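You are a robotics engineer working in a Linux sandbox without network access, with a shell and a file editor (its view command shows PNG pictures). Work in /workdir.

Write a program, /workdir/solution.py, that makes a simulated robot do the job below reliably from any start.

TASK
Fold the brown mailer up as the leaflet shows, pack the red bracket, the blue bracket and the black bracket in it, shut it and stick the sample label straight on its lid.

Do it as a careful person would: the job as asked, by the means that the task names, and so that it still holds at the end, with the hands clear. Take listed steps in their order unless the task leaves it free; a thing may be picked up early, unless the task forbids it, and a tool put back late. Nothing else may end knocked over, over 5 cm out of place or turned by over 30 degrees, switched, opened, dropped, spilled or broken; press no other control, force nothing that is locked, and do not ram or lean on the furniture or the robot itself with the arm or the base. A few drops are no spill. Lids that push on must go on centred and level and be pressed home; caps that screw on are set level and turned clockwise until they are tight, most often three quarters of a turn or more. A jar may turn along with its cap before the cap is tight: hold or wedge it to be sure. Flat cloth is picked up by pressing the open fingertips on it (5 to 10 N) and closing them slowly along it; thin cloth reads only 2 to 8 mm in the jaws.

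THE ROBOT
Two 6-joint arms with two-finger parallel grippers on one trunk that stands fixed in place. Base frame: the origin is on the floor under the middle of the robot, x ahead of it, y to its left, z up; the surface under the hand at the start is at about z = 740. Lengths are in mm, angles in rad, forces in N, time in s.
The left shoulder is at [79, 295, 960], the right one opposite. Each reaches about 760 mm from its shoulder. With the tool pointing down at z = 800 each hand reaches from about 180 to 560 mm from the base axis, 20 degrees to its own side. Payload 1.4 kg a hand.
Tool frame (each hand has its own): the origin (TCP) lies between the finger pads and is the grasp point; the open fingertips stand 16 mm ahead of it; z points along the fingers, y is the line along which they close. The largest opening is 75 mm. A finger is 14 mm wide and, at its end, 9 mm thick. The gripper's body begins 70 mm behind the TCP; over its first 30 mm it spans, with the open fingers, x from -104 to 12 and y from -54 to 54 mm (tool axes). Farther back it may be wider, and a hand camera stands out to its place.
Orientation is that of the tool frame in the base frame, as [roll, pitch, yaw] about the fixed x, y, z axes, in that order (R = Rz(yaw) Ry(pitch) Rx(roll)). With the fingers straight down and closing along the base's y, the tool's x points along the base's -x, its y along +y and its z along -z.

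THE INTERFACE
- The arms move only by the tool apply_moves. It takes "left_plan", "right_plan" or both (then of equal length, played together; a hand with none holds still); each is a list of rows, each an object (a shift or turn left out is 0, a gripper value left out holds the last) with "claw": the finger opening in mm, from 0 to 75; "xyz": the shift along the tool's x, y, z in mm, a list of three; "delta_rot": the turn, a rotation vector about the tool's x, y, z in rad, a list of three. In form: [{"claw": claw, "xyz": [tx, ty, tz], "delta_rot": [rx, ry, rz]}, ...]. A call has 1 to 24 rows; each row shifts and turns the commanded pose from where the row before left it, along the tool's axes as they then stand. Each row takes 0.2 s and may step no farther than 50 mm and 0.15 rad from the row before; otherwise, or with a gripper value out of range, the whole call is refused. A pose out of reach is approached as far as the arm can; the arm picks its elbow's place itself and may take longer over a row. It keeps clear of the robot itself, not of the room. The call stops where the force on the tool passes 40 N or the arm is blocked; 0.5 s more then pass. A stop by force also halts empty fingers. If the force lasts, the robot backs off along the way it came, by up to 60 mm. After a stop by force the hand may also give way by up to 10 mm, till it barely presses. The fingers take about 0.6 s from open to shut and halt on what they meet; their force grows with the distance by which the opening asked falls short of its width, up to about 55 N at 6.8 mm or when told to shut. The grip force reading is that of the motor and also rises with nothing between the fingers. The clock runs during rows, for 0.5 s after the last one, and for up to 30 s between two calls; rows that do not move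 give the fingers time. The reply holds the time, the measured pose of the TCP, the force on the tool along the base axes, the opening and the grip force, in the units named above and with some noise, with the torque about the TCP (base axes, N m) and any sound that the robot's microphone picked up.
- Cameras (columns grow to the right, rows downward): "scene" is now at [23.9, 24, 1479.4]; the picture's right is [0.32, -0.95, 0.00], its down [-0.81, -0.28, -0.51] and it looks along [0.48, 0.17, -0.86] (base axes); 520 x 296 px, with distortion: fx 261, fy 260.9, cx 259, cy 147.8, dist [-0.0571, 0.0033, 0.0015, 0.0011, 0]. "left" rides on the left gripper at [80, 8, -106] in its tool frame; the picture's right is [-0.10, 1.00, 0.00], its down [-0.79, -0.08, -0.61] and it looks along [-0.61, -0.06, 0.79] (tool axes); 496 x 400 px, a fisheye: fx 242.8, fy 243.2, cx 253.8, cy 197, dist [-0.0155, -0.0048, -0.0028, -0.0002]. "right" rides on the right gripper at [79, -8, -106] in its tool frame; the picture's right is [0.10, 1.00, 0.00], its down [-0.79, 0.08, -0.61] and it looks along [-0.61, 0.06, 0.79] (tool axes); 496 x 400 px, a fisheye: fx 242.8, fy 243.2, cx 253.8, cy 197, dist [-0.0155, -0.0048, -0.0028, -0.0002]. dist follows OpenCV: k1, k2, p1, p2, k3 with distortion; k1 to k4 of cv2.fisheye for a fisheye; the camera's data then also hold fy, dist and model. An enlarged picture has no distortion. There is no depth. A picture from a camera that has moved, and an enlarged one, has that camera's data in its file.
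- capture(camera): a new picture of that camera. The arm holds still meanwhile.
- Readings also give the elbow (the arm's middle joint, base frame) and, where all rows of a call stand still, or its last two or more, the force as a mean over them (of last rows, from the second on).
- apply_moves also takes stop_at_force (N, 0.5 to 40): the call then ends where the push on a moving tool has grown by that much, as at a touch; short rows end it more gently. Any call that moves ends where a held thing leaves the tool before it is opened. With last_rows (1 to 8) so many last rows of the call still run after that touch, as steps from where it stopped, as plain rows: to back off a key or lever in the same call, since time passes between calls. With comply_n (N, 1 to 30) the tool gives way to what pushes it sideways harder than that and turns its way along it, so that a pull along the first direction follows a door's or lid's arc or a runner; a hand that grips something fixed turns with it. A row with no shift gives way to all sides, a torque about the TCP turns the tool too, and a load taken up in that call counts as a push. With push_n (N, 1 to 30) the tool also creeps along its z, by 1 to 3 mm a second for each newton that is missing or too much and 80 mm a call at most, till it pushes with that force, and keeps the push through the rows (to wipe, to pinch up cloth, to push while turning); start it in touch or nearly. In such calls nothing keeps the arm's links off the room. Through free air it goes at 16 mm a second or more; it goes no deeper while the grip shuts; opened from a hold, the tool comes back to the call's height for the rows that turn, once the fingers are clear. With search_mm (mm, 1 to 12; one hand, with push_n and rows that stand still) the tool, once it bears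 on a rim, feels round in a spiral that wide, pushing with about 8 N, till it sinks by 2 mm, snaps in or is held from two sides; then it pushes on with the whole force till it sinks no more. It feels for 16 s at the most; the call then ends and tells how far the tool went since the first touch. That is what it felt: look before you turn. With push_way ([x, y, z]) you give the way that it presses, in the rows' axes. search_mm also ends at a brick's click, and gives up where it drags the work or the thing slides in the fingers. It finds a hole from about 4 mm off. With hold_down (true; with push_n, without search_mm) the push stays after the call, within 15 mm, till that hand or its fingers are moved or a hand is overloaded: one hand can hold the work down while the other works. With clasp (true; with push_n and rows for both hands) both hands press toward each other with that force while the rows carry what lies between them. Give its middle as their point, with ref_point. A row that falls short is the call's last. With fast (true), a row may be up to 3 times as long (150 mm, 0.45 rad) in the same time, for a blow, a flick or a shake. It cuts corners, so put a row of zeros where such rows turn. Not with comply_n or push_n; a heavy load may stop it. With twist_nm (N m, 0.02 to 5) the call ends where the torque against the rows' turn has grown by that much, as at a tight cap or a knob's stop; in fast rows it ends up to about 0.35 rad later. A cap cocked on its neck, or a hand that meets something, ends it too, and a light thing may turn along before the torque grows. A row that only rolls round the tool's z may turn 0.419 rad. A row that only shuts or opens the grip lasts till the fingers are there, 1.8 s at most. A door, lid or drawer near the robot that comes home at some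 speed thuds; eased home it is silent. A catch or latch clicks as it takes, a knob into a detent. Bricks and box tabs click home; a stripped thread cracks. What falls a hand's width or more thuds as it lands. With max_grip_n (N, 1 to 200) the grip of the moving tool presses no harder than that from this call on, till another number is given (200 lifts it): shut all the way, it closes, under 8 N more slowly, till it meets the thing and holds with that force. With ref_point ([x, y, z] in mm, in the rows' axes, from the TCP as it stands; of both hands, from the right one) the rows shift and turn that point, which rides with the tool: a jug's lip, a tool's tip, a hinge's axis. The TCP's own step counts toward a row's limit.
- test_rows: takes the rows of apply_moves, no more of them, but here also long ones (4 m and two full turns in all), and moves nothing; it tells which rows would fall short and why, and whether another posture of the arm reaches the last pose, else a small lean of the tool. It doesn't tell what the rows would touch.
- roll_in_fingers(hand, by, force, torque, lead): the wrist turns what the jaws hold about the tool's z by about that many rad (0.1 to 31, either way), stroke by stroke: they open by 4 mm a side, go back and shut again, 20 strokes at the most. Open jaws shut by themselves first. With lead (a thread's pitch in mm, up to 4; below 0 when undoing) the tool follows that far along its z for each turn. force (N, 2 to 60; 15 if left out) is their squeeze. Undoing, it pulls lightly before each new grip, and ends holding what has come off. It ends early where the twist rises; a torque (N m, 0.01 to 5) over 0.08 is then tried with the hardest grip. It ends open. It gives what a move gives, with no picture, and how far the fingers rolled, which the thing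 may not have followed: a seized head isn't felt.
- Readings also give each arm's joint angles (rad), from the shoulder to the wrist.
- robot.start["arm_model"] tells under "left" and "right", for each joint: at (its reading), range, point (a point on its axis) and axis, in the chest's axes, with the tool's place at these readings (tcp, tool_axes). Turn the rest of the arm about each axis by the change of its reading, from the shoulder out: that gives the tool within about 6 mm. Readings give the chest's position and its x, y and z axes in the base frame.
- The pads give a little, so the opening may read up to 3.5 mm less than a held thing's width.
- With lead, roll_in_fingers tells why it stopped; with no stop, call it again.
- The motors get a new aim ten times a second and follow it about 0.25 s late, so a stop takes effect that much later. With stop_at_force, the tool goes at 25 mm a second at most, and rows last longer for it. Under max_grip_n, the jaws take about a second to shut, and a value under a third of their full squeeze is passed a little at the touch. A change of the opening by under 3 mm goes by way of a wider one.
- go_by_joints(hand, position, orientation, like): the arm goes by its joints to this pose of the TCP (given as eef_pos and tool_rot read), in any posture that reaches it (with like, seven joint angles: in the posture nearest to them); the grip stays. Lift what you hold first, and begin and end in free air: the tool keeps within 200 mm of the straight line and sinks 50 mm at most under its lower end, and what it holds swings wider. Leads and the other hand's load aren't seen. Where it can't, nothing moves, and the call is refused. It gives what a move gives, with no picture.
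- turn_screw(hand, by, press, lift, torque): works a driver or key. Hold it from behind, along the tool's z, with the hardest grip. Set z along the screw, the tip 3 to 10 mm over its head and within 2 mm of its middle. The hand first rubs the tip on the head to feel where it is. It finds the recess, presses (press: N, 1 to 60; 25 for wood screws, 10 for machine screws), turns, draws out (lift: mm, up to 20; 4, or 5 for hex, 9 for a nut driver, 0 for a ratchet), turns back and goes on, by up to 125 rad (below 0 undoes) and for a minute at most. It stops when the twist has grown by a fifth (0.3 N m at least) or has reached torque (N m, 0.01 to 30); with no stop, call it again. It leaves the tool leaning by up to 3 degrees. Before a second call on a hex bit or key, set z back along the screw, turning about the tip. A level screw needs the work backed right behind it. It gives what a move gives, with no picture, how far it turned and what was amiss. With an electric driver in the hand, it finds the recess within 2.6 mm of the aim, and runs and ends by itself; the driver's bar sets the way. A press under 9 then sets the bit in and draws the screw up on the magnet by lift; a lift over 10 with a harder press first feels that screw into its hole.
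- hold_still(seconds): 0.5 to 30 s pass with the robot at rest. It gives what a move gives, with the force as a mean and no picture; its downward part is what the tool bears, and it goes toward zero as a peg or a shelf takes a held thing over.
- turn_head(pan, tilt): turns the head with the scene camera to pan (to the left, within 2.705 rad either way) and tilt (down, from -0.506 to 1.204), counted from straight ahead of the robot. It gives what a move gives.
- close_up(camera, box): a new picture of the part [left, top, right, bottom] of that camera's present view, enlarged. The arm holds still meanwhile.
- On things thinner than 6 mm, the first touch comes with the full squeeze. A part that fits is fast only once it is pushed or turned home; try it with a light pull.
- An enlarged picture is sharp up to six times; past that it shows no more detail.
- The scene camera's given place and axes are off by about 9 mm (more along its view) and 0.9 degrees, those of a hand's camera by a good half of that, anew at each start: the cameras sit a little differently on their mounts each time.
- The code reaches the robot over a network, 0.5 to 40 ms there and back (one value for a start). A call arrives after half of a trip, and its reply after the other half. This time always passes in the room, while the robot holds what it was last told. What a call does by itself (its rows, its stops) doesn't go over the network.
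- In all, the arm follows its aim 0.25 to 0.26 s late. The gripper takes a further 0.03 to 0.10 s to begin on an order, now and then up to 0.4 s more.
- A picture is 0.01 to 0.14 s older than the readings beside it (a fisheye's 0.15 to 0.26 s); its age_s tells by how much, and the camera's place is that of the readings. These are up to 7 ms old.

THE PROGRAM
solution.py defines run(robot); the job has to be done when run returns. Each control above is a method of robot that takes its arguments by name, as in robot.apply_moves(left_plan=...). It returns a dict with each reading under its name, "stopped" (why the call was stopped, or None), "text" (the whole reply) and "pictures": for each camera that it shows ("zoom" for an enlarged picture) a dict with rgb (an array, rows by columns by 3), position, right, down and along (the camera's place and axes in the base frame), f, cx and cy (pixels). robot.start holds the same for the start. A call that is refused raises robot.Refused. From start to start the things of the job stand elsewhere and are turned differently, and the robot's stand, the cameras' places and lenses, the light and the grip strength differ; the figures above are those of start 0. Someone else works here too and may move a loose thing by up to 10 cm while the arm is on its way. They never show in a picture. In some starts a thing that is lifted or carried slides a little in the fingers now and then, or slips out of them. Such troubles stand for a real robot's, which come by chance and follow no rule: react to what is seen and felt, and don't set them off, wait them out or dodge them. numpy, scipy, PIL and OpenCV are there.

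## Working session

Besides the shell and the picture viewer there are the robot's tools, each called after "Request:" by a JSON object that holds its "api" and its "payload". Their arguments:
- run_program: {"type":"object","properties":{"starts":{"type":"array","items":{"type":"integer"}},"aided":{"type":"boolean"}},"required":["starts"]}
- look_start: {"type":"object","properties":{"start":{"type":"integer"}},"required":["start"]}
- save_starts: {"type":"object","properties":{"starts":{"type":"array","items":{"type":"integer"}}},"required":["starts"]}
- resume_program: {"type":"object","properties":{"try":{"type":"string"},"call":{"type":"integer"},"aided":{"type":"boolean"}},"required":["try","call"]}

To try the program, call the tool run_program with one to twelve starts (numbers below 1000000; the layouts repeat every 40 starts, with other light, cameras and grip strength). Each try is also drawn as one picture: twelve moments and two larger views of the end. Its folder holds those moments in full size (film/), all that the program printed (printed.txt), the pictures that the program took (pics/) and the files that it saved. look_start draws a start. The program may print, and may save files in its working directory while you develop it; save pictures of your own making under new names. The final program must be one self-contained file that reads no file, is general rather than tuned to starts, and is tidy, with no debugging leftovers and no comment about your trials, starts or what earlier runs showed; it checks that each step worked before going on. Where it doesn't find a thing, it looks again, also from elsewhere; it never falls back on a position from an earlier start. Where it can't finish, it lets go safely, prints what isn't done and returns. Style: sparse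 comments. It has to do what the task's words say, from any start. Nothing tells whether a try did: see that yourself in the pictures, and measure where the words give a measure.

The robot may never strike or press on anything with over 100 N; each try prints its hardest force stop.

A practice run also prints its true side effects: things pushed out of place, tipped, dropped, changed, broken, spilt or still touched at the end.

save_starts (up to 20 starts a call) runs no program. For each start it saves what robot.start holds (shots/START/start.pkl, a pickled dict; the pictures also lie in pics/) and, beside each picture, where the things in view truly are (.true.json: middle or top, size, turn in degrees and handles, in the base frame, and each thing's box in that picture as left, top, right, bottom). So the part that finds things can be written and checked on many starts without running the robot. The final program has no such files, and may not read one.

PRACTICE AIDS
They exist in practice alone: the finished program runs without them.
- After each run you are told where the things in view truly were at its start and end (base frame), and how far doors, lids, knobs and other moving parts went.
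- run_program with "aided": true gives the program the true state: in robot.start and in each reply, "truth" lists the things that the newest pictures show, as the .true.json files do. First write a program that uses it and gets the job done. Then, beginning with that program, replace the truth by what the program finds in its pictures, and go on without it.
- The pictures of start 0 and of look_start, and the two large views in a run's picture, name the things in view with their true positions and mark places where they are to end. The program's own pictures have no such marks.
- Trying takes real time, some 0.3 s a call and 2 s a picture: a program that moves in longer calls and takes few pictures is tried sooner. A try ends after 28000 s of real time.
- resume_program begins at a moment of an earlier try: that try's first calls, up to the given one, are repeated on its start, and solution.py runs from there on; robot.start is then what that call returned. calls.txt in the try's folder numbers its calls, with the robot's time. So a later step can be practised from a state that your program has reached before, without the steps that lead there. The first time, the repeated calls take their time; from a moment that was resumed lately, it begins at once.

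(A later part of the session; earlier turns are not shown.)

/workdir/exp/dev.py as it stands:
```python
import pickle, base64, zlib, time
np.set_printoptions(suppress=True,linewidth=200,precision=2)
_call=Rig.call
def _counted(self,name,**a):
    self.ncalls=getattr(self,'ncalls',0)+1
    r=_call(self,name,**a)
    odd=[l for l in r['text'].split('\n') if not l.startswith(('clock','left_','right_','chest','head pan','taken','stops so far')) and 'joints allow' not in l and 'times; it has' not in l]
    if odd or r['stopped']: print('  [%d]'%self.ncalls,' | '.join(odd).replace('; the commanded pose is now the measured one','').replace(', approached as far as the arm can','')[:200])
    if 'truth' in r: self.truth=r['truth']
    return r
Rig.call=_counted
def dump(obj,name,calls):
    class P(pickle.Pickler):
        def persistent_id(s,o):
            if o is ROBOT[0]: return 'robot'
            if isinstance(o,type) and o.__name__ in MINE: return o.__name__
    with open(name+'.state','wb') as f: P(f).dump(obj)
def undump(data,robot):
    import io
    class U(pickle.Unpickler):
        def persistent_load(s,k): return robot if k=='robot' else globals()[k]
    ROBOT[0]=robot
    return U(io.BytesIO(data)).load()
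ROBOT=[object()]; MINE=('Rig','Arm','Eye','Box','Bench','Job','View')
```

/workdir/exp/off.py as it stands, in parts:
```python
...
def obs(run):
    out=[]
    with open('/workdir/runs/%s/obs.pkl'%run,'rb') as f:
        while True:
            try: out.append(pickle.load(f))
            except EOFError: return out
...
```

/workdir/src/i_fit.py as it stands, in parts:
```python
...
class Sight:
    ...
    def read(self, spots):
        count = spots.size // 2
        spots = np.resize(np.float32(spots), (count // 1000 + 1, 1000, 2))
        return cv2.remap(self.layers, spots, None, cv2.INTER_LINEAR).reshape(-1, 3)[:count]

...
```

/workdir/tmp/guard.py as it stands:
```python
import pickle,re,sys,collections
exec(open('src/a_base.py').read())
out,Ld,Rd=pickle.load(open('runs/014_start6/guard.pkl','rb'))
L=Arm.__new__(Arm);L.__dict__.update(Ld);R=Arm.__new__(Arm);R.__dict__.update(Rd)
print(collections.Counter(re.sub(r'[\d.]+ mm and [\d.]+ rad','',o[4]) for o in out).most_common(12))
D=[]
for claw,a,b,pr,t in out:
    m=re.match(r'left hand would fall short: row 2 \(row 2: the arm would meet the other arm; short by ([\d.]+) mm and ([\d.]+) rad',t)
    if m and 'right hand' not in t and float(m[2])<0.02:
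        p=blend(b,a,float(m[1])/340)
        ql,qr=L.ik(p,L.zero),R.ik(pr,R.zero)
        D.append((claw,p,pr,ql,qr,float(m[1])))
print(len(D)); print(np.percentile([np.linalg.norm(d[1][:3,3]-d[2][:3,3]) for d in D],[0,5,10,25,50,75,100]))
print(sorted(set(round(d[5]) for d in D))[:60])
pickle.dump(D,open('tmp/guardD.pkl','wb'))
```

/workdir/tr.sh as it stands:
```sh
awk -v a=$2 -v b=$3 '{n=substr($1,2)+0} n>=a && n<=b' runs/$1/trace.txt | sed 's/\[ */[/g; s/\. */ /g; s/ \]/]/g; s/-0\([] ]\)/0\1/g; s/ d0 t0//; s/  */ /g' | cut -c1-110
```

```bash
cd /workdir; cat runs/130_start*/log.txt | grep -E '^(left|right) [A-K] ' | awk '{k=$2; n[k]++; if($3=="OK")ok[k]++; if($3=="noreach")nr[k]++} END{for(k in n) print k, ok[k]+0, n[k]-nr[k]}' | sort; for s in 1 4 5 6 8 10 13 18 28 30; do echo -n "$s: "; grep -E '^(left|right) [A-K] |^fw|trouble' runs/130_start$s/log.txt | awk '{ if($1=="fw") printf " | fw%s ", $2; else if ($1=="trouble") printf "T"; else printf "%s", ($3=="OK"?$2:($3=="bad"?tolower($2):"-"))}'; echo; done; grep -E '^(left|right) [ABE] ' runs/130_start{4,18,5}/log.txt | cut -d: -f2 | sed 's/  */ /g'
```

```text
A 14 15
B 15 15
C 15 15
D 16 16
E 15 17
G 14 15
H 14 15
I 10 15
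J 11 12
K 15 15
1:  | fw15 DEGHiJKABC | fw24 JKABCDeGHi
4:  | fw15 HiJKABCDEG | fw24 T
5:  | fw15 IJKABCDEGH | fw15 CDEGHijKAB
6:  | fw15 EGHIJKABCD | fw15 KABCDEgHI-
8:  | fw15 DET | fw15 T
10:  | fw15 CDEGHIJKAB | fw15 I-KABCDEGH
13:  | fw15 KaBCDEGhIJ | fw24 eGHI-KABCT
18:  | fw15 BCDEGHIJKA | fw33 T
28:  | fw15 EGHiJKABCD | fw15 KABCDEGHIJ
30:  | fw15 JKABCDEGHI | fw15 DET
left A OK h15 [4, 4, 3] [220.3 -19.4 -1.4] [207.9 -16.7 -1. ] [207.2 -15.3 14.2] [-1. -1. 0.] d4 #125
left B OK h21 [0, 10, 10] [221. -16.7 -1.4] [207. -16.5 -0.4] [204.6 -16.4 20.3] [-1. -1. 0.] d1 #135
left E OK h17 [0, 8, 8] [221.8 -20.3 -2.1] [204.5 -17.5 -0.6] [201.8 -17.2 16. ] [-2. -2. -0.] d3 #156
left B OK h16 [0, 8, 8] [221.6 -13.9 1.6] [209. -11.9 1.4] [206.7 -11.8 18. ] [-0. -1. -0.] d2 #97
left E OK h17 [1, 8, 8] [223.1 -14.6 1. ] [205.9 -12.4 1.6] [203.5 -12.4 18.1] [-1. -2. -0.] d3 #118
left A OK h16 [4, 4, 4] [222.2 -14. 1.2] [210.7 -12.2 1.4] [208.7 -11.4 17. ] [-0. -1. 0.] d1 #169
left A OK h18 [4, 5, 4] [221.5 -15.5 0.7] [210. -14.6 0.9] [208.9 -14.2 17.9] [-1. -1. 1.] d1 #117
left B OK h18 [2, 7, 6] [223.3 -15.6 0.1] [208.1 -15.6 0.5] [206.9 -15.7 17.8] [-1. -1. -0.] d1 #124
left E OK h20 [0, 10, 10] [221.5 -16.9 0.6] [207. -16. 0.7] [202.9 -16.2 19.7] [-1. -2. -0.] d2 #148
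right E OK h22 [0, 11, 11] [230.9 -14. -0.4] [206.7 -10.6 0.1] [201.8 -9.5 23.1] [ 0. 2. -0.] d2 #203
right A OK h19 [4, 6, 5] [232.9 -16.1 -0.3] [209.4 -12. -0.1] [207.2 -12. 19.5] [-0. 0. 0.] d2 #251
right B OK h22 [1, 10, 10] [232.6 -15.9 -0.4] [207.7 -11.7 1.9] [204.1 -11.5 21.3] [-0. 1. 0.] d2 #258
```

```bash
cd /workdir; for s in 4 18 8 13 30; do echo == $s; grep -B3 trouble runs/130_start$s/log.txt | cut -c1-220 | sed 's/  */ /g'; done; grep -hE '^(left|right) . bad' runs/130_start*/log.txt | sed 's/  */ /g'; grep -hE '^(left|right) [AB] ' runs/130_start*/log.txt | awk '{print $2,$4,$5,$6,$7}' | sort | tr '\n' ';'
```

```text
== 4
left G OK h17 [0, 8, 8] [220.8 -18.7 -1.3] [207.5 -18.3 -0.9] [204.7 -17.6 16.6] [-2. -1. 0.] d1 #166
fw 24 (462 241 -94)
 [193] stopped in row 6 (right hand): the arm was blocked (hand on something outside)
trouble stopped in row 6 (right hand): the arm was blocked (hand on something outside); the commanded pose is now the measured one
== 18
left A OK h16 [4, 4, 4] [222.2 -14. 1.2] [210.7 -12.2 1.4] [208.7 -11.4 17. ] [-0. -1. 0.] d1 #169
fw 33 (435 274 -80)
 [196] stopped in row 4 (right hand): the arm was blocked (hand on something outside)
trouble stopped in row 4 (right hand): the arm was blocked (hand on something outside); the commanded pose is now the measured one
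== 8
left D OK h14 [2, 4, 4] [221.8 -17.1 0.3] [208.6 -16.3 0.2] [207.9 -16.1 14.9] [-1. -1. 0.] d0 #96
left E OK h14 [0, 6, 6] [221.5 -17.4 0. ] [206.9 -15.2 0.6] [205.1 -15. 15.5] [-1. -2. -0.] d0 #103
 [108] stopped in row 3 (left hand): the force on the tool passed its limit at 40 N (the readings are from after the stop)
trouble stopped in row 3 (left hand): the force on the tool passed its limit at 40 N (the readings are from after the stop); the commanded pose is now the measured one
--
 #128 li=3
fw 15 (422 218 -104)
 [140] stopped in row 6 (right hand): the arm was blocked (hand on something outside)
trouble stopped in row 6 (right hand): the arm was blocked (hand on something outside); the commanded pose is now the measured one
== 13
right B OK h14 [2, 5, 5] [230.7 -20.7 -1.4] [207.7 -16.9 0.7] [206. -16.5 15.7] [-1. 1. 1.] d2 #231
right C OK h15 [0, 7, 8] [230.6 -20. -1.7] [206.2 -16.9 0.7] [204.9 -15.4 17.4] [-1. 0. 1.] d2 #238
 [243] stopped in row 3 (right hand): the force on the tool passed its limit at 40 N (the readings are from after the stop)
trouble stopped in row 3 (right hand): the force on the tool passed its limit at 40 N (the readings are from after the stop); the commanded pose is now the measured one
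== 30
right D OK h15 [2, 6, 5] [230. -9.4 0.4] [209.8 -10. -0.1] [207.8 -9.5 17. ] [ 0. 1. -0.] d1 #200
right E OK h18 [1, 8, 8] [230.9 -8.3 -0.3] [207.3 -9.1 1.8] [205.5 -8.7 19.6] [ 0. 1. -1.] d1 #207
 [212] stopped in row 3 (right hand): the force on the tool passed its limit at 40 N (the readings are from after the stop)
trouble stopped in row 3 (right hand): the force on the tool passed its limit at 40 N (the readings are from after the stop); the commanded pose is now the measured one
left I bad h0 [0, 0, 0] [221.6 -13.9 0.5] [208.9 -13.6 0.5] [155.8 -25.7 17.5] [ -4. -11. -0.] d3 #128
right E bad h2 [0, 1, 1] [232.1 -15.4 -0.4] [140.4 -9.7 21.6] [133.5 -4.4 50.2] [ 3. 16. 2.] d2 #238
right I bad h1 [0, 0, 0] [232.2 -16.5 0.5] [143.5 -13.6 17.6] [132.4 -7.2 50.2] [ 3. 15. 3.] d2 #262
left A bad h4 [1, 1, 1] [224.1 -21.8 0.3] [214. -21.7 0.5] [184.7 -16.7 15.6] [-1. -5. -1.] d0 #103
left H bad h4 [1, 1, 1] [223.1 -22.1 0.3] [213.1 -21.7 0.6] [169.3 -17.6 17. ] [-2. -9. -2.] d1 #148
right E bad h0 [0, 0, 0] [230.1 -20. -1.5] [149.1 -10.6 11.6] [141.8 -2.3 38.4] [ 3. 13. 4.] d2 #189
left I bad h0 [0, 0, 0] [227.6 -19.9 1.3] [209.3 -18.4 1.1] [174.2 -16.6 21.3] [-1. -8. -3.] d2 #122
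left I bad h1 [0, 0, 0] [220.5 -17.3 -0.8] [206.7 -15.7 0.8] [151.2 -21.8 13.8] [ -3. -11. -1.] d2 #104
right I bad h0 [0, 0, 0] [234.4 -16.1 0.5] [207.9 -13. 1.8] [141.3 0. 46.1] [ 4. 14. 1.] d2 #227
right J bad h1 [1, 0, 0] [229.9 -13.9 -0.1] [207.4 -12.1 0.8] [143.7 0.6 36.7] [ 3. 13. 1.] d3 #234
right G bad h-0 [0, 0, 0] [282.7 -13. 8.2] [168.9 -8. 4.5] [149.7 -4.5 22.6] [ 2. 11. 4.] d5 #240
A h13 [3, 4, 4];A h14 [4, 3, 3];A h15 [2, 5, 5];A h15 [4, 4, 3];A h15 [4, 4, 3];A h15 [4, 4, 3];A h16 [4, 4, 3];A h16 [4, 4, 4];A h16 [4, 4, 4];A h17 [3, 5, 4];A h17 [4, 4, 4];A h17 [5, 4, 3];A h18 [4, 5, 4];A h19 [4, 6, 5];A h4 [1, 1, 1];B h14 [2, 4, 4];B h14 [2, 5, 5];B h14 [2, 6, 5];B h15 [1, 6, 6];B h16 [0, 8, 8];B h16 [1, 7, 6];B h16 [2, 6, 6];B h17 [1, 7, 7];B h17 [2, 6, 6];B h17 [2, 7, 7];B h18 [1, 8, 8];B h18 [2, 7, 6];B h19 [1, 8, 8];B h21 [0, 10, 10];B h22 [1, 10, 10];
```

```bash
cd /workdir; sed -n 192,199p runs/130_start18/calls.txt | cut -c1-600; sed -n 104,110p runs/130_start8/calls.txt | cut -c1-500; ls runs/130_start18 runs/130_start18/pics | head -20
```

```text
192 239.1 s apply_moves
193 239.8 s apply_moves
194 241.4 s apply_moves
195 243.1 s apply_moves
196 244.9 s apply_moves
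197 245.7 s apply_moves
198 245.7 s close_up
199 247.2 s apply_moves
104 132.4 s apply_moves
105 133.3 s apply_moves
106 134.8 s apply_moves
107 136.4 s apply_moves
108 137.5 s apply_moves
109 137.5 s close_up
110 138.3 s apply_moves
runs/130_start18:
calls.txt
film
film.png
log.txt
obs.pkl
pics
printed.txt
solution.py

runs/130_start18/pics:
000_left.json
000_left.png
000_right.json
000_right.png
000_scene.json
000_scene.png
004_scene.json
004_scene.png
005_scene.json
```

```bash
cd /workdir; cat src/f_plan.py
```

```text
# ---------------------------------------------------------------- the hand's bulk

AMPLE = 28  # gaps are not told apart beyond this


class Block:
    """A convex piece of the hand, from its rectangular sections (z, x from, x to, y from, y to)."""

    def __init__(self, *sections):
        corners = vec(*[(x, y, z) for z, x0, x1, y0, y1 in sections for x in (x0, x1) for y in (y0, y1)])
        self.corners = corners
        self.faces = np.unique(ConvexHull(corners).equations.round(5), axis=0).astype(np.float32)
        edges = [(k, k ^ bit) for k in range(len(corners)) for bit in (1, 2)] + list(enumerate(range(4, len(corners))))
        points = np.concatenate([np.linspace(corners[a], corners[b], 2 + int(np.ptp(corners[[a, b]], axis=0).max() / 38))
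                                 for a, b in edges])
        self.points = points[np.unique((points / 13).round(), axis=0, return_index=True)[1]]

    def distance(self, points):
        """The least gap to each of a stack of clouds, given as (x, y, z) by clouds by points."""
        low, high = self.corners.min(0) - AMPLE, self.corners.max(0) + AMPLE
        near = np.logical_and.reduce([(p > a) & (p < b) for p, a, b in zip(points, np.float32(low), np.float32(high))])
        found = np.full(near.shape, AMPLE, np.float32)
        found[near] = (self.faces[:, :3] @ points[:, near] + self.faces[:, 3:]).max(0)
        return found.min(1)


FINGER = [Block((16, -6, 8, 0, 9), (0, -22, 8, 0, 10), (-32, -56, 8, 0, 17)),
          Block((-32, -56, 8, 0, 17), (-50, -90, 8, 0, 26), (-66, -90, 8, 0, 28))]
BODY = [Block((-58, -92, 10, -44, 44), (-70, -104, 12, -54, 54), (-126, -102, 11, -56, 56)),
        Block((-96, 0, 100, -28, 28), (-140, 0, 108, -28, 28)),
        Block((-120, -80, -8, -36, 36), (-205, -84, -4, -40, 40))]

# Balls (x, y, z, radius) that stand for the hand, the two wrist links and the forearm.
BALLS = [vec(*b) for b in (
    [(-6, -3, -77, 19), (-66, 6, -68, 11), (-98, -35, -100, 8), (-100, 35, -98, 6), (-50, -35, -97, 9),
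     (-44, 39, -99, 9), (-18, -54, -113, 6), (-12, 35, -97, 8), (-44, 4, -146, 34), (91, 0, -124, 10), (39, 2, -124, 4)],
    [(-2, 0, 2, 38), (66, 0, -9, 39)],
    [(0, -28, 13, 35), (2, 31, 12, 33), (68, 0, 83, 37), (-29, 0, 37, 9)],
    [(-53, 0, 0, 32), (-121, 0, 0, 29)])]
RADII = np.concatenate(BALLS)[:, 3]
LINKS = slice(len(BALLS[0]), None)
NOTHING = np.zeros((0, 3))


def spread(poses, points):
    """Where points of the tool are at each of a stack of poses."""
    return points @ poses[..., :3, :3].swapaxes(-1, -2) + poses[..., None, :3, 3]


def hand_points(claw):
    finger = np.concatenate([b.points for b in FINGER]) + Y * claw / 2
    return np.concatenate([finger, finger * (1, -1, 1)] + [b.points for b in BODY])


def balls(arm, poses):
    q = arm.ik(inv(arm.shoulder(arm.error)) @ poses)
    bearing, pitch, fore = -arm.side * q[..., 0], q[..., 1:4].sum(-1), q[..., 1:3].sum(-1) - CROOK
    out = np.stack([np.cos(bearing), np.sin(bearing), 0 * bearing], -1)
    pivot = np.cross(Z, out)
    link = np.sin(pitch)[..., None] * out + np.cos(pitch)[..., None] * Z
    along = np.sin(fore)[..., None] * out + np.cos(fore)[..., None] * Z
    swing = np.cross(link, pivot)
    x, y, z, p = np.moveaxis(poses[..., :3, :], -1, 0)
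    wrist = p + WRIST[0] * x + WRIST[2] * z
    frames = [(p, x, y, z), (wrist, swing, np.cross(z, swing), z),
              (wrist - 74 * link, swing, pivot, link), (wrist - 74 * link, along, pivot, np.cross(along, pivot))]
    return np.concatenate([o[..., None, :] + b[:, :3] @ np.stack(axes, -2) for b, (o, *axes) in zip(BALLS, frames)], -2)


def posture(arm):
    """An arm's balls where the robot takes it to be, and where it is told to be."""
    return balls(arm, np.array([arm.fk(arm.q), arm.command]))


def as_read(arm, poses):
    return arm.fk(arm.solve(poses))


def apart(a, b):
    """The least gap between each of the arm postures a and all of the postures b."""
    b = b[np.isfinite(b).all((1, 2))]
    b, radii = b.reshape(-1, 3), np.tile(RADII, len(b))
    squares = (a * a).sum(-1)[..., None] + (b * b).sum(-1) - 2 * a @ b.T
    return ((np.sqrt(np.maximum(squares, 0)) - radii).min(-1, initial=999) - RADII).min(-1)


def gaps(poses, claw, cloud):
    """How far the fingers, and the rest of the hand, stay from a cloud at each of the poses."""
    found, cloud = np.full((2, len(poses)), 99.0), np.float32(np.c_[cloud, np.ones(len(cloud))].T)
    for first in range(0, len(poses) if cloud.size else 0, 64):
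        points = np.float32(np.linalg.inv(poses[first:first + 64])[:, :3].swapaxes(0, 1)) @ cloud
        found[1, first:first + 64] = np.min([b.distance(points) for b in BODY], 0)
        points[1] = np.abs(points[1]) - claw / 2
        found[0, first:first + 64] = np.min([b.distance(points) for b in FINGER], 0)
    return found


# ---------------------------------------------------------------- what stands about

class Bench:
    """The bench's front edge, and blocks (pose of the middle, half sizes) around all that must not be touched."""

    def __init__(self):
        self.front = 0.0
        self.blocks = {}

    def put(self, name, pose, xs, ys, zs):
        limits = vec(xs, ys, zs)
        self.blocks[name] = pose @ frame(p=limits.mean(1)), np.ptp(limits, axis=1) / 2

    def without(self, *names):
        bench = Bench()
        bench.front, bench.blocks = self.front, {name: block for name, block in self.blocks.items() if name not in names}
        return bench

    def solids(self, *names):
        return [np.maximum(at(pose, half * vec(*product((-1, 1), repeat=3))), (-9999, -9999, TABLE))
                for name, (pose, half) in self.blocks.items() if name in names]

    def distance(self, points, radii=0.0, but=()):
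        """The least gap to the blocks for each of a stack of point sets."""
        least, points = np.full(len(points), 50.0), np.ascontiguousarray(np.moveaxis(points, -1, 0), np.float32)
        low, high = points.min(2).T - np.max(radii) - 50, points.max(2).T + np.max(radii) + 50
        for name, (pose, half) in self.blocks.items():
            extent = np.abs(pose[:3, :3]) @ half
            near = ((low < pose[:3, 3] + extent) & (high > pose[:3, 3] - extent)).all(1)
            if name not in but and near.any():
                local = np.tensordot(np.float32(pose[:3, :3].T), points[:, near] - np.float32(pose[:3, 3, None, None]), 1)
                beyond = np.abs(local) - np.float32(half[:, None, None])
                found = np.sqrt((np.maximum(beyond, 0) ** 2).sum(0)) + np.minimum(beyond.max(0), 0)
                least[near] = np.minimum(least[near], (found - radii).min(1))
        return least


def trunk_gap(points):
    x, y, z = np.moveaxis(points, -1, 0)
    return np.minimum(*[np.hypot(np.maximum(a, 0), np.maximum(b, 0)) + np.minimum(np.maximum(a, b), 0)
                        for a, b in ((x - 166, z - 864), (x - 88, np.minimum(np.abs(y) - 240, z - 1000)))])


def reach(arm, poses):
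    """How far, in mm, each pose is from the limits of the arm's reach."""
    q = arm.solve(poses)
    free = np.minimum(np.minimum(arm.margin(q), 2.5 - q[..., 2]) * 150, 64 * (q[..., 2] - CROOK) ** 2) - 3
    return np.where(free > 0, free, -99)


def told(arm, poses, pushes):
    """Where the arm has to be told to go to press at these poses, and how far that stretches it."""
    q = np.nan_to_num(arm.solve(poses))
    more = arm.strain(q, pushes)
    stretch = arm.stretch(q, q + more)
    return arm.truly(q + more / np.maximum(stretch, 1)[:, None]), stretch


def postures(arm, legs):
    """The postures that an arm will pass through, or be told to, along legs."""
    poses, _, pushes = map(np.array, zip(*legs))
    return balls(arm, as_read(arm, np.r_[poses, told(arm, poses, pushes)[0]]))


def leeway(arm, bench, poses, claw, mate=None, but=(), push=0 * Z):
    """The least room that each pose leaves to the arm's limits, the trunk, the clutter and the other arm."""
    free = reach(arm, poses)
    k = np.flatnonzero(free > 0)
    if len(k):
        b, hand = balls(arm, poses[k]), spread(poses[k], hand_points(claw))
        found = [free[k], bench.distance(hand, 4, but), bench.distance(b[:, LINKS], RADII[LINKS] + 4)]
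        stances = [(poses[k], b, hand)]
        if np.abs(push).max() > 3:
            orders, stretch = told(arm, poses[k], np.broadcast_to(push, (len(poses), 3))[k])
            found.append(125 - 100 * stretch)
            stances.append((orders, balls(arm, orders), spread(orders, hand_points(claw))))
        for stance, b, hand in stances:
            found += [(trunk_gap(b) - RADII).min(1), trunk_gap(hand).min(1)]
            if mate is not None:
                found.append(0.7 * apart(balls(arm, as_read(arm, stance)), mate) - 4)
        free[k] = np.nan_to_num(np.min(found, 0), nan=-99)
    return free


def elbow_room(poses, claw, cloud, touched):
    """The least room that each pose leaves to the bench top and the mailer. The fingers may meet `touched`."""
    upper = hand_points(claw)
    free = (poses[:, 2, :3] @ upper[upper[:, 2] < -20].T).min(1) + poses[:, 2, 3] - TABLE
    k = np.flatnonzero(free > -5)
    fingers, body = gaps(poses[k], claw, touched)
    free[k] = np.min([free[k], body, np.where(fingers > 0, 99, 12 + 4 * fingers), *gaps(poses[k], claw, cloud)], 0)
    return free


# ---------------------------------------------------------------- choosing among ways to move

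class Ways:
    """Ways for a hand to do one thing: each step has a stack of tool poses, one for each way."""

    def __init__(self, hand, cost=0.0, but=()):
        self.hand, self.cost, self.but, self.steps, self.grip = hand, cost, but, [], 0

    def add(self, poses, claw, cloud=NOTHING, touched=NOTHING, push=0 * Z):
        self.steps.append((poses, claw, cloud, touched, push))

    def rooms(self, arm, bench, mate, steps):
        free = np.full(len(steps[0][0]), 99.0)
        for poses, claw, _, _, push in steps:
            k = np.flatnonzero(free > -12)
            free[k] = np.minimum(free[k], leeway(arm, bench, poses[k], claw, mate, self.but, push))
        for poses, claw, cloud, touched, _ in steps:
            k = np.flatnonzero(free > -12)
            free[k] = np.minimum(free[k], elbow_room(poses[k], claw, cloud, touched))
        return free

    def straying(self, near):
        """A cost for starting away from where the hand is."""
        return 0 if near is None else np.minimum(np.linalg.norm((self.steps[0][0] - near) * (20, 20, 20, 0.1), axis=(1, 2)), 6)

    def choose(self, rig, bench, mate=None, near=None):
        """Notes the best way's number, legs, room and score."""
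        free = self.rooms(rig[self.hand], bench, mate, self.steps)
        scores = np.minimum(free, 8) + np.minimum(free, 24) / 4 + 3 * np.minimum(free, 0) - self.cost - self.straying(near)
        self.way = k = np.argmax(scores)
        self.room, self.score = free[k], scores[k]
        self.legs = [(poses[k], claw, push) for poses, claw, _, _, push in self.steps]
        return self

    def groups(self):
        return [self.steps]

    @cached_property
    def sample(self):
        """Some of the ways that keep clear of the mailer itself."""
        samples = []
        for steps in self.groups():
            order, own = np.random.default_rng(0).permutation(len(steps[0][0])), np.zeros(0)
            while len(own) < len(order) and (own >= 4).sum() < 48:
                some = order[len(own):len(own) + 256]
                own = np.r_[own, np.min([elbow_room(poses[some], *more[:3]) for poses, *more in steps], 0)]
            samples.append(order[:len(own)][own >= min(own.max() - 4, 4)][:48])
        return samples

    def placed(self, rig, bench, shifts, floor):
        """The room of the best way, with the mailer moved by each of the shifts."""
        least = np.full(len(shifts), 99.0)
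        for steps, good in zip(self.groups(), self.sample):
            best = np.full(len(shifts), -99.0)
            for some in np.split(good, [6]):
                live = np.flatnonzero((least > floor) & (best < np.minimum(least, 18)))
                free = np.full((len(live), len(some)), 99.0)
                for check in (lambda poses, *_: reach(rig[self.hand], poses),
                              lambda poses, claw, push: leeway(rig[self.hand], bench, poses, claw, None, self.but, push)):
                    for poses, claw, _, _, push in steps:
                        n, k = np.nonzero(free > np.maximum(best[live], floor)[:, None])
                        free[n, k] = np.minimum(free[n, k], check(shifts[live[n]] @ poses[some[k]], claw,
                                                                  shifts[live[n], :3, :3] @ push))
                best[live] = np.maximum(best[live], free.max(1, initial=-99))
            least = np.minimum(least, best)
        return least


class Weave(Ways):
    """A motion whose steps may each be taken in an attitude of its own."""

    def groups(self):
        return [[step] for step in self.steps]

    def choose(self, rig, bench, mate=None, near=None):
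        arm = rig[self.hand]
        frees = [self.rooms(arm, bench, mate, steps) for steps in self.groups()]
        total, before, trail = np.zeros(1), None, []
        for (poses, *_), free in zip(self.steps, frees):
            cost = np.maximum(16 - free, 0) ** 2 / 16 + self.cost + (0 if trail else self.straying(near))
            keep = np.argsort(cost)[:260]
            q = np.nan_to_num(arm.ik(poses[keep]), nan=9)
            turning = np.zeros(len(q)) if before is None else ((before[:, None] - q) ** 2 * (4, 2, 2, 2, 2, 1)).sum(-1)
            sums = total[:, None] + 8 * turning
            total, before = sums.min(0) + cost[keep], q
            trail.append((keep, sums.argmin(0)))
        k, picks = total.argmin(), []
        for keep, came in trail[::-1]:
            picks.insert(0, keep[k])
            k = came[k]
        self.room = self.score = min(free[k] for free, k in zip(frees, picks))
        self.legs = [(poses[k], claw, push) for (poses, claw, _, _, push), k in zip(self.steps, picks)]
        return self


PLACES = np.array([flat(x, y, rad(yaw)) for x in range(300, 541, 20) for y in range(-120, 341, 25)
                   for yaw in range(-160, -29, 10)])
MISSES = np.array([flat(5 * x, 5 * y, rad(1.5 * x * y), 0) for x in (-1, 1) for y in (-1, 1)])


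def distances(places, pose):
    """How far places lie from a pose, in mm, with turning counted in."""
    return np.linalg.norm((places - pose) * (110, 110, 0, 1), axis=(-2, -1))


def footing(bench, box, shifts):
    """The mailer's room among the clutter, and that of its base on the bench."""
    corners = spread(shifts, at(box.pose, list(product((-WALL_X, WALL_X), (-WALL_Y, WALL_Y), [0]))))
    cloud = box.cloud()
    cloud = cloud[np.unique((cloud / 36).round(), axis=0, return_index=True)[1]]
    cloud = spread(shifts, cloud)
    return np.min([corners[..., 0].min(1) - bench.front + 20, bench.distance(cloud, 6), trunk_gap(cloud).min(1)], 0)


def rate_places(rig, bench, places, states, needs, floor=0):
    """The least room that a stretch of work leaves if the mailer lies at each of the places."""
    shifts = places @ inv(states[0].pose)
    free = np.full(len(places), 99.0)
    for rate in ([lambda s, b=b: footing(bench, b, s) for b in states]
                 + [lambda s, w=w: w.placed(rig, bench, s, floor) for w in needs]):
        k = np.flatnonzero(free > floor)
        if len(k):
            free[k] = np.minimum(free[k], rate(shifts[k]))
    return free


def slide(bench, box, place):
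    """Poses along which the mailer can be slid to a place, and the room lacking on them."""
    middle = frame(p=at(inv(box.pose), box.cloud().mean(0)) * (1, 1, 0))
    start, end = (vec(*(t @ middle)[:2, 3], 200 * (wrap(yaw_of(t) + 1) - 1)) for t in (box.pose, place))
    rng, best = np.random.default_rng(0), (-np.inf,)
    for attempt in range(300):
        vias = [start + (end - start) * s + rng.normal(size=3) * 70 for s in np.sort(rng.random(min(attempt, 1 + attempt % 2)))]
        stations = [start] + vias + [end]
        line = np.concatenate([[start]] + [np.linspace(a, b, 2 + int(np.linalg.norm(b - a) / 22))[1:]
                                           for a, b in zip(stations, stations[1:])])
        poses = stack(turns(line[:, 2:] / 200 * Z), xyz(line[:, 0], line[:, 1], TABLE)) @ inv(middle)
        free = footing(bench, box, poses @ inv(box.pose))
        steps = np.arange(len(free))
        room = (free - np.min([free[0] + steps - 2, free[-1] + steps[::-1] - 2, 0 * steps + 8], 0)).min()
        best = max(best, (min(room, 0) - len(poses) / 20, poses, room), key=lambda b: b[0])
        if best[2] >= 0 and (attempt == 0 or attempt > 60):
            break
    return best[1:]


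# ---------------------------------------------------------------- through free air

def lifted(arm, pose, height):
    """Joints for a posture that high above a pose, drawn in toward the shoulder as far as need be."""
    inward = unit((arm.points[0] - pose[:3, 3]) * (1, 1, 0))
    q = arm.solve(np.array([shifted(pose, Z * height + inward * s) for s in np.arange(0, 200, 10)]))
    q = q[np.argmax(q[:, 2] > 0.7)] if (q[:, 2] > 0.7).any() else arm.q
    return np.clip(q, arm.limits[:, 0] + 0.08, arm.limits[:, 1] - 0.08)


def route(arm, bench, goal, claw, cloud, mate, but=(), high=False):
    """Tool poses along straight joint motions that keep clear of everything, and the room lacking on them."""
    start, end = arm.solve(arm.aim), arm.solve(goal)
    start = start if arm.margin(start) > 0 else arm.q
    if arm.margin(end) < 0:
        raise Failed("a pose is out of the %s arm's reach" % arm.hand)
    rng, rest, best = np.random.default_rng(0), arm.solve(home_pose(arm)), (-np.inf, None)
    heights = [(0, 0), (40, 40), (100, 40), (40, 100), (100, 100), (160, 160), (220, 220)]
    for attempt in range(70):
        up, down = heights[attempt % 7]
        vias = [lifted(arm, arm.aim, up), lifted(arm, goal, down)] if up else []
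        if attempt >= 7:
            middle = (start + end) / 2 if attempt % 2 else rest
            via = middle + rng.normal(size=6) * (0.2, 0.25, 0.25, 0.3, 0.35, 0.5) * (attempt > 20)
            vias.insert(len(vias) // 2, np.clip(via, arm.limits[:, 0] + 0.1, arm.limits[:, 1] - 0.1))
        stations = [start] + vias + [end]
        q = np.concatenate([np.linspace(a, b, 2 + int(np.abs((b - a) * (18, 18, 14, 11, 11, 11)).max()))[1:]
                            for a, b in zip(stations, stations[1:])])
        poses = arm.truly(q)
        ends = np.minimum(np.arange(len(q)) + 1, np.arange(len(q))[::-1])
        wanted, widest = np.minimum(ends * 6 - 4, 22), max(claw, arm.claw)
        score = (leeway(arm, bench, poses, widest, mate, but) - np.minimum(wanted, 14))[:-1].min(initial=9)
        if score > best[0]:
            links = np.linalg.norm(balls(arm, poses)[:, LINKS, None] - cloud[::4], axis=-1).min(-1, initial=99)
            free = np.min([elbow_room(poses, widest, cloud, NOTHING), elbow_room(poses, claw, cloud, NOTHING),
                           (links - RADII[LINKS]).min(1), spread(poses, hand_points(widest))[..., 2].min(1) - TABLE,
                           (backed(poses, -85)[:, 2, 3] - TABLE - 60) if high else 99 + 0 * ends], 0)
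            best = max(best, (min(score, (free - wanted)[:-1].min(initial=9)), q), key=lambda b: b[0])
        if best[0] >= (0 if attempt < 14 else -5):
            break
    return [arm.truly(q) for q in best[1][:-1]] + [goal], best[0]


def home_pose(arm):
    return frame(attitude(180, 0, 22), (310, arm.side * 335, 1050))
```

```bash
cd /workdir; cat > tmp/w1.py <<'E'
exec(open('/workdir/exp/off.py').read())
import sys
for run in sys.argv[1:]:
    T={int(l.split()[0]):float(l.split()[1]) for l in open('runs/%s/calls.txt'%run) if l[0].isdigit()}
    s=''; n=0
    for o in obs(run):
        if o['kind']!='box': continue
        p,a,seen,t=o['true']
        if a['back']>70 and n<17:
            n+=1; s+=' %d(%ds)%s/%s'%(o['call'],T.get(o['call'],0),'%.0f'%a['front'] if 'front' in seen else '-','%.0f'%a['back'] if 'back' in seen else '-')+''.join('*' for k in a if 'ear' in k and a[k]>50)
    print(run,s)
E
OMP_NUM_THREADS=1 python3 tmp/w1.py 129_start{46,49,44,42,56,62,76,78}
```

```text
129_start46  348(635s)86/85 360(654s)-/- 363(661s)87/82 371(675s)87/82 379(697s)83/-* 382(704s)83/82* 390(725s)-/-** 394(734s)83/81** 401(750s)83/81** 404(754s)83/81** 411(773s)83/81** 414(777s)83/81** 421(795s)82/81** 433(807s)82/81** 438(822s)-/-** 441(834s)82/81** 448(847s)82/81**
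129_start49  242(454s)86/86 255(475s)85/- 259(484s)85/81 266(495s)85/81 274(517s)81/81* 277(524s)81/81* 285(545s)81/-** 289(555s)81/80** 296(571s)81/80** 299(576s)81/80** 310(599s)81/80** 313(605s)81/80** 324(623s)86/78** 359(673s)84/-** 368(690s)79/-** 371(698s)79/82** 378(708s)78/82**
129_start44  335(621s)82/86 348(642s)-/- 352(651s)82/82 359(664s)82/82 367(685s)82/-* 370(692s)82/82* 378(714s)-/-** 382(722s)82/-** 389(739s)82/82** 392(743s)82/-** 399(761s)82/82** 402(765s)82/-** 409(784s)82/82** 421(795s)82/82** 427(814s)-/-** 431(828s)82/82** 438(841s)82/-**
129_start42  302(525s)85/85 305(557s)85/85 316(574s)84/- 319(581s)84/84 326(593s)84/84 334(615s)84/84* 338(624s)84/84* 346(646s)-/-** 350(655s)83/80** 357(671s)83/80** 360(676s)83/80** 371(699s)79/80** 374(705s)79/80** 385(723s)87/77** 420(774s)83/-** 428(788s)83/-** 431(798s)83/82**
129_start56  232(418s)86/86 243(435s)85/- 246(443s)85/82 253(455s)85/82 261(476s)83/-* 265(484s)83/82* 273(504s)-/-** 276(509s)83/-** 283(526s)83/80** 286(530s)83/-** 293(549s)82/80** 296(553s)82/-** 303(572s)82/80** 315(583s)82/80** 320(602s)82/-** 323(615s)82/80** 330(629s)82/-**
129_start62  309(502s)81/86 312(529s)81/86 323(547s)-/- 326(554s)80/85 333(567s)80/85 341(588s)82/-* 345(600s)81/85* 353(621s)-/-** 357(630s)81/82** 364(646s)81/82** 367(650s)81/82** 374(669s)81/82** 377(673s)81/82** 384(690s)81/82** 387(695s)81/82** 398(719s)80/82** 401(726s)80/-**
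129_start76  293(539s)84/85 306(559s)-/- 309(567s)82/82 316(578s)82/82 324(599s)81/-* 327(607s)81/82* 335(628s)-/-** 339(636s)81/80** 346(653s)80/80** 349(657s)80/80** 356(675s)80/79** 359(680s)80/79** 366(697s)80/79** 369(703s)80/79** 380(727s)80/79** 383(733s)80/-** 394(750s)85/79**
129_start78  320(545s)86/86 323(570s)86/86 335(589s)-/- 338(596s)85/84 345(610s)85/84 353(632s)83/-* 357(643s)83/84* 365(665s)-/-** 369(674s)83/81** 376(690s)83/81** 379(695s)83/81** 390(718s)83/81** 393(724s)83/81** 404(742s)87/81** 441(796s)86/-** 447(803s)-/-** 455(819s)-/-**
```

```bash
cd /workdir; for s in 78 56; do python3 lg.py 129:$s | sed -n '/^fold_flaps/,$p' | cut -c1-900; done; cat tmp/v.py
```

```text
fold_flaps #660 1466s; place (380 -70 -100) 18 ['20', '21'] 20s; #674 (389 -70 -99) d9 lbe=94; #677 tuck=5 lw=3; #688 (389 -72 -100) d9 lid=0 tuck=2; #702 (390 -73 -100) d10 rbe=86; #719 lw=0; #726 (395 -74 -100) d7 rfe=85 rw=-10; #736 lbe=96 rw=33; #751 (393 -77 -100) d5 rw=172; #763 (397 -81 -101) d6 tuck=54; #777 (405 -82 -104) d11 lid=3 lw=35; #799 (423 -84 -94) d32 lid=27 lt=82 lw=105 rw=106
shut #799 1785s; shut left room 0; [807] right forearm leant 8 N(x3); [813] right meet 5.0(x4); #818 front=91 back=63 lid=59 tuck=75; ERR#818 back:63/84 tuck:75/66 lid:59/31(x4); [823] right forearm leant 6 N; #826 back=54 lid=67 tuck=57; ERR#826 back:54/84 lid:67/27; [829] right joint 4 at its end 24.0(x2); #833 front=87 back=82 lid=31 tuck=53
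shut #833 1856s; shut left room 0; [841] right meet 7.0; #843 (417 -84 -90) d6 lid=27(x4); #851 back=86 lid=23 tuck=62(x2); #859 lid=25 tuck=51; [862] right joint 4 at its end 6.0(x2)
shut #866 1905s; shut left room 0; [874] left forearm leant 5 N | (left hand): arm was blocked (forearm on other arm); in steer_tuck
WTT shut lid: (left hand): arm was blocked (forearm on other arm); withdraw #875; [877] left meet 16.0; [878] left forearm leant 5 N; [879] left meet 10.0(x2); #887 (413 -83 -88) d6 lid=22; #893 lid=26
shut #893 1948s; shut left room 4; #903 (412 -84 -87) d6 lbe=94; #911 (427 -84 -94) d24 front=83 lid=64 tuck=79; [912] right meet 3.0(x2); #929 (427 -84 -90) d11 lid=40 tuck=53; #936 (423 -82 -88) d7 rw=104
shut #936 2036s; shut left room 1; #954 (433 -82 -91) d12 lid=53 tuck=62; ERR#954 tuck:62/70; #957 (449 -84 -95) d20 tuck=58; #960 (455 -87 -94) d8 lid=48 tuck=63 rt=81; #963 (458 -89 -91) d7 tuck=60; #972 (457 -95 -80) d32 lid=40 tuck=65 ri=101; #978 (448 -95 -75) d17 front=88 lfe=87
shut #978 2116s; #982 front=85; [985] (left hand): arm was blocked (hand on something outside)
WTT shut lid: (left hand): arm was blocked (hand on something outside); withdraw #986; #994 rw=115; #999 lfe=84 rt=79 rfe=82; ERR#999 rw:116/103
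shut #999 2145s; #1017 lid=65 tuck=103; #1025 lid=89 tuck=81; ERR#1025 tuck:81/89; ERR#1031 rw:116/103
shut #1031 2199s; #1042 (446 -96 -73) d5 tuck=76; ERR#1042 tuck:76/88; #1050 front=90 lid=96 tuck=98; #1058 tuck=77; #1064 tuck=81
press_lid #1064 2252s; ERR#1067 rw:116/103
shut #1076 2272s
GAVE UP couldn't shut lid
fold_flaps #604 1426s; place (440 -120 -100) 15 ['21', '26'] 27s; #629 lid=0; #639 rw=31; #643 rfe=85; #654 (436 -119 -101) d6 lt=82 rw=175; #666 back=88 tuck=54 lw=0; #680 lt=87 li=102 lw=33 rw=171; #702 (444 -132 -94) d27 lid=13 lw=103 rw=106
shut #702 1681s; #706 rw=103; shut right room 1; #721 lid=80 tuck=73; #724 lid=83 tuck=68; #730 front=89; #739 (444 -136 -96) d4 back=92 lid=79; ERR#739 tuck:66/57; #748 (478 -108 -106) d52 front=93 back=89 lid=54 tuck=52; ERR#748 6views
shut #748 1784s; #752 rw=100; [756] left meet 6.0; #758 (475 -106 -109) d6 front=89 lw=106; #766 (480 -103 -109) d6 tilt5 lid=66 tuck=79 lo=93; ERR#766 tuck:79/94; #772 tilt5 front=91 tuck=82; ERR#775 tuck:83/92 pose(477 -107 -110); #786 (477 -95 -115) d18 back=74 lid=85 tuck=48; ERR#786 lid:85/72 back:74/88 pose(486 -106 -115) 4views; #792 (489 -103 -117) d16 back=88 lid=54
shut #792 1883s; #796 front=88 tuck=51 lo=91 ro=88; #802 tuck=55 rbe=88; #810 (492 -104 -118) d5 tilt4 front=95 lid=62 tuck=102; ERR#813 tuck:102/116; #816 tilt7 lid=66 tuck=107; ERR#816 lid:66/74 tuck:107/116; #819 (498 -104 -122) d8 tilt9 front=99 lid=69; ERR#819 lid:69/79 tuck:107/116 front:99/91 pose(491 -99 -121); #829 (489 -110 -116) d19 front=96 lid=95 tuck=78; ERR#829 tuck:78/86
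shut #835 1961s; #845 (487 -113 -115) d8 front=90 tuck=81; #853 (490 -118 -113) d7 tuck=98; #861 (487 -119 -114) d4 back=90 tuck=84
shut #867 2019s; #886 back=87 tuck=98; #895 tuck=83
shut #901 2073s; #912 (486 -118 -114) d7 back=91; #920 back=87 tuck=98; #929 tuck=82
shut #935 2129s; #939 back=90 lid=92; #946 (487 -118 -113) d6 tuck=85; #954 (489 -121 -112) d5 back=86 lid=96 tuck=98; #962 (485 -121 -113) d4 back=90 lid=92 tuck=83
shut #968 2185s; #972 lfe=93; #987 back=87 lid=96 tuck=80; [988] (left hand): 40N
WTT shut lid: (left hand): 40N; withdraw #989; #1001 (480 -121 -114) d9 front=93 back=83 lid=100 tuck=75; #1007 lw=109 rw=86; ERR#1007 rw:86/103
shut #1007 2244s
GAVE UP couldn't shut lid
exec(open('/workdir/exp/off.py').read())
import sys
run=sys.argv[1]; cols=int(sys.argv[2]); scale=float(sys.argv[3]); ims=[]
O=obs(run)
for a in sys.argv[4:]:
    c,_,cams=a.partition(':')
    o=min(O,key=lambda o:abs(o['call']-int(c)))
    for d in o['views']:
        if not cams or d['camera'][0] in cams:
            im=mkview(d).pic['rgb']; f=min(1,520/im.shape[1],400/im.shape[0]); im=cv2.resize(im,None,fx=f,fy=f,interpolation=cv2.INTER_AREA); cv2.putText(im,str(o['call']),(4,16),0,0.6,(255,0,0),2); ims.append(im)
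sheet(ims,cols,scale)
```

```bash
cd /workdir; OMP_NUM_THREADS=1 python3 tmp/v.py 129_start78 3 0.9 811 911:sl 936:s 954:sl 1017:sl 1025:s; bash tr.sh 129_start78 893 1030
```

```text
#899 m l [-19 140 40] err [36 67 30] [14 -7 2] w0 0/0 g40 F17 
#900 m l [-36 106 1] err [19 45 -5] [7 -2 3] w0 0/0 g39 F22 
#905 m r [-46 2 187] err [-1 0 1] [0 0 0] w41 9/42 g0 F2 
#906 m r [-45 -19 159] err [0 1 -1] [0 0 0] w41 9/42 g0 F1 
#907 m r [-45 -29 133] err [0 0 1] [0 0 0] w41 9/42 g0 F3 
#908 m r [-49 -20 117] err [-4 6 6] [2 1 -1] w41 9/42 g0 F3 
#909 m r [-50 -20 106] err [-5 8 8] [2 2 -1] w41 9/42 g0 F3 
#912 m r [-45 -40 105] err [0 -18 7] [2 2 6] w41 9/42 g0 F3 
#915 m r [-45 -41 105] err [0 -25 7] [2 2 6] w41 9/42 g0 F3 
#918 m r [-45 -41 105] err [0 -31 7] [2 2 6] w41 9/42 g0 F3 
#921 m r [-45 -41 105] err [0 -37 8] [2 2 6] w41 9/42 g0 F2 
#922 m r [-44 -43 90] err [1 -35 10] [2 2 5] w41 9/42 g0 F3 
#923 m r [-31 -85 66] err [14 -52 -9] [-2 0 6] w32 5/32 g0 F2 
#924 m r [-29 -98 58] err [16 -54 -14] [-3 0 6] w21 6/22 g0 F1 
#925 m r [-28 -107 55] err [17 -54 -13] [-3 0 6] w11 7/12 g0 F1 
#926 m r [-35 -98 99] err [10 -45 1] [0 0 6] w11 7/12 g0 F2 
#927 m l [-63 68 6] err [21 6 -37] [0 1 1] w0 0/0 g39 F11 
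#942 m l [-51 109 3] err [4 35 -9] [5 0 3] w0 0/0 g39 F15 
#943 m l [-52 107 -1] err [3 46 -8] [6 1 4] w0 0/0 g40 F29 
#948 m r [-32 -66 158] err [13 -41 -7] [-1 -2 4] w41 9/42 g0 F2 
#949 m r [-30 -68 144] err [15 -44 -13] [-2 -2 4] w41 9/42 g0 F4 
#950 m r [-29 -71 123] err [16 -41 -10] [-1 -2 4] w41 9/42 g0 F2 
#951 m r [-31 -65 107] err [14 -37 -5] [0 -1 3] w41 9/42 g0 F2 
#952 m r [-32 -65 98] err [13 -34 0] [1 -1 3] w41 9/42 g0 F2 
#955 m r [-30 -57 97] err [15 -33 -1] [1 -1 3] w41 9/42 g0 F3 
#958 m r [-26 -53 96] err [19 -35 -2] [1 -2 3] w41 7/42 g0 F6 
#961 m r [-27 -50 95] err [18 -38 -3] [0 -3 3] w41 7/42 g0 F6 
#964 m r [-27 -44 97] err [18 -37 -1] [0 -3 3] w41 7/42 g0 F4 
#965 m r [-22 -47 80] err [23 -38 -1] [0 -3 3] w41 7/42 g0 F6 
#966 m r [-23 -82 58] err [22 -49 -17] [-3 -3 4] w32 7/32 g0 F3 
#967 m r [-21 -96 50] err [24 -52 -22] [-4 -3 4] w22 0/22 g0 F1 
#968 m r [-19 -105 45] err [26 -53 -23] [-4 -3 5] w12 0/12 g0 F1 
#969 m r [-28 -93 93] err [17 -41 -5] [-1 -2 4] w12 0/12 g0 F3 
#970 m l [-71 49 5] err [23 14 -36] [3 2 1] w0 0/0 g39 F5 
#984 m l [-3 104 14] err [32 32 3] [7 -6 1] w0 0/0 g40 F13 
#1005 m l [-40 75 6] err [-5 3 -5] [0 1 0] w0 0/0 g39 F4 
#1006 m l [-38 64 2] err [-3 5 -5] [1 1 1] w0 0/0 g39 F12 
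#1011 m r [-40 -24 157] err [-3 -1 0] [0 0 0] w42 0/42 g0 F2 
#1012 m r [-40 -26 151] err [-2 -3 -5] [0 0 1] w42 0/42 g0 F4 
#1013 m r [-38 -31 126] err [-1 -2 -6] [0 1 0] w42 0/42 g0 F3 
#1014 m r [-38 -28 111] err [0 -1 -1] [0 0 0] w42 0/42 g1 F3 
#1015 m r [-39 -28 100] err [-1 1 2] [1 0 0] w42 0/42 g0 F3 
#1018 m r [-39 -30 86] err [-1 2 5] [1 0 0] w42 0/42 g0 F3 
#1019 m r [-39 -42 76] err [-2 3 2] [2 1 0] w30 5/32 g0 F3 
#1020 m r [-38 -48 72] err [-1 1 1] [1 1 0] w21 4/22 g0 F6 
#1021 m r [-38 -51 70] err [-2 2 2] [1 1 0] w12 0/12 g0 F5 
#1022 m r [-35 -52 97] err [1 0 -1] [1 0 0] w12 2/12 g0 F2 
#1023 m l [-62 84 39] err [1 2 -2] [1 1 0] w0 0/0 g39 F9 
```

View /workdir/tmp/m.png

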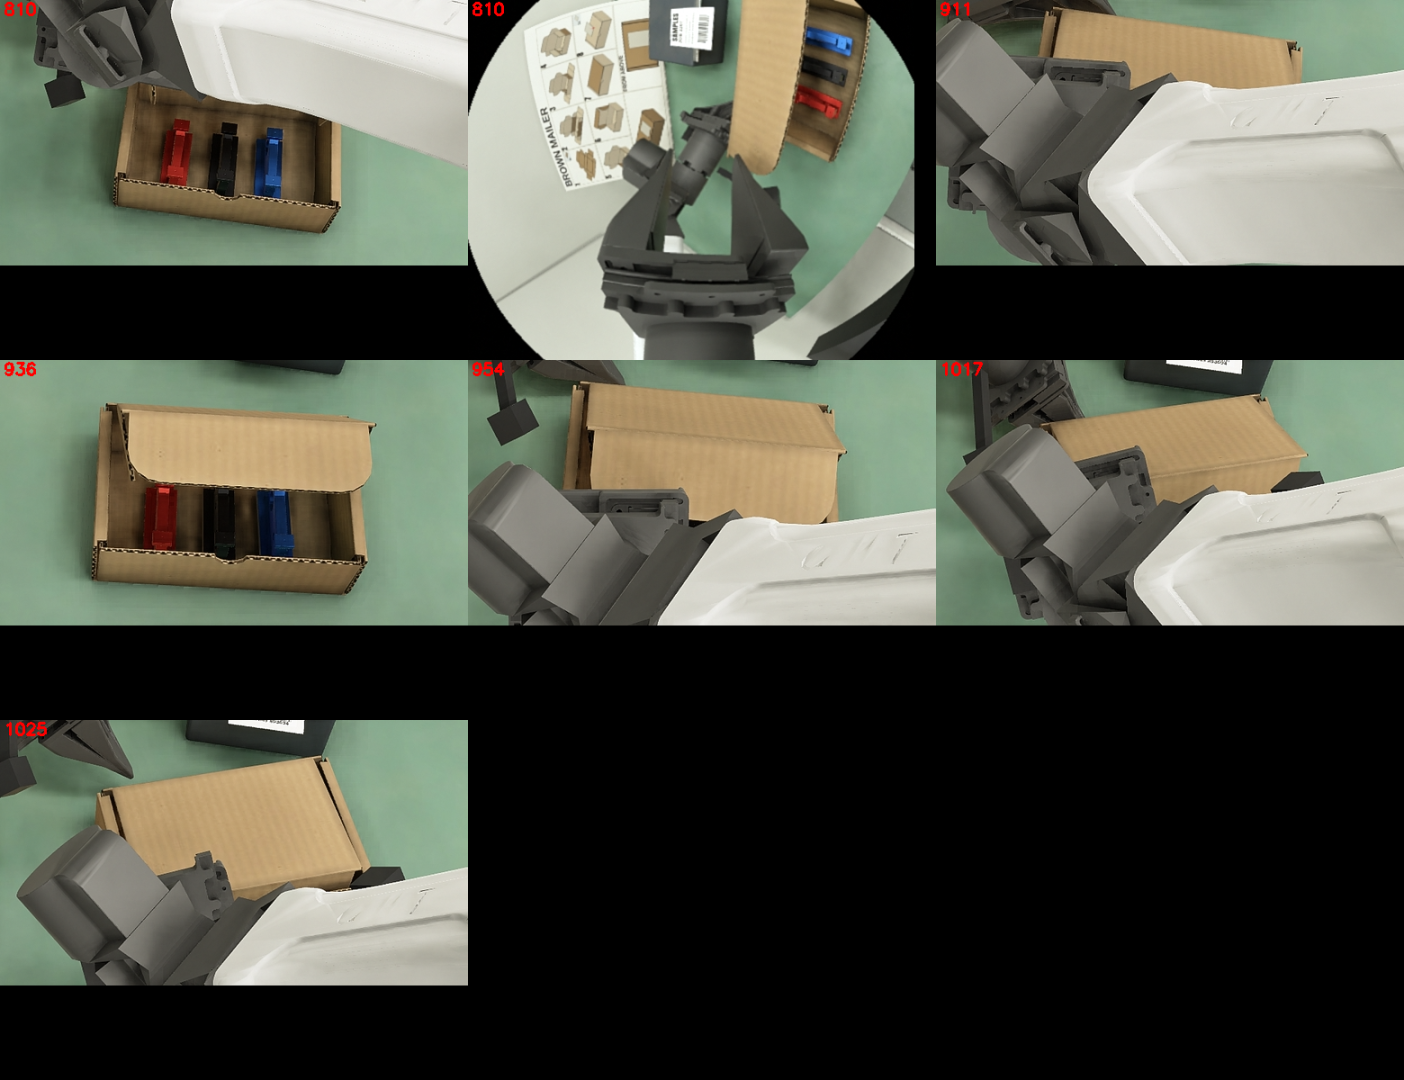

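```bash
cd /workdir; OMP_NUM_THREADS=1 python3 tmp/v.py 129_start78 3 0.9 897 903 940 946:sl; python3 lg.py 129:78 893 946; grep -E '\[(89[3-9]|90[0-4]|93[6-9]|94[0-6])\]' runs/129_start78/log.txt
```

```text
== 129:78 ; #893 lid=26
shut #893 1948s; shut left room 4; #903 (412 -84 -87) d6 lbe=94; #911 (427 -84 -94) d24 front=83 lid=64 tuck=79; [912] right meet 3.0(x2); #929 (427 -84 -90) d11 lid=40 tuck=53; #936 (423 -82 -88) d7 rw=104
shut #936 2036s; shut left room 1
```

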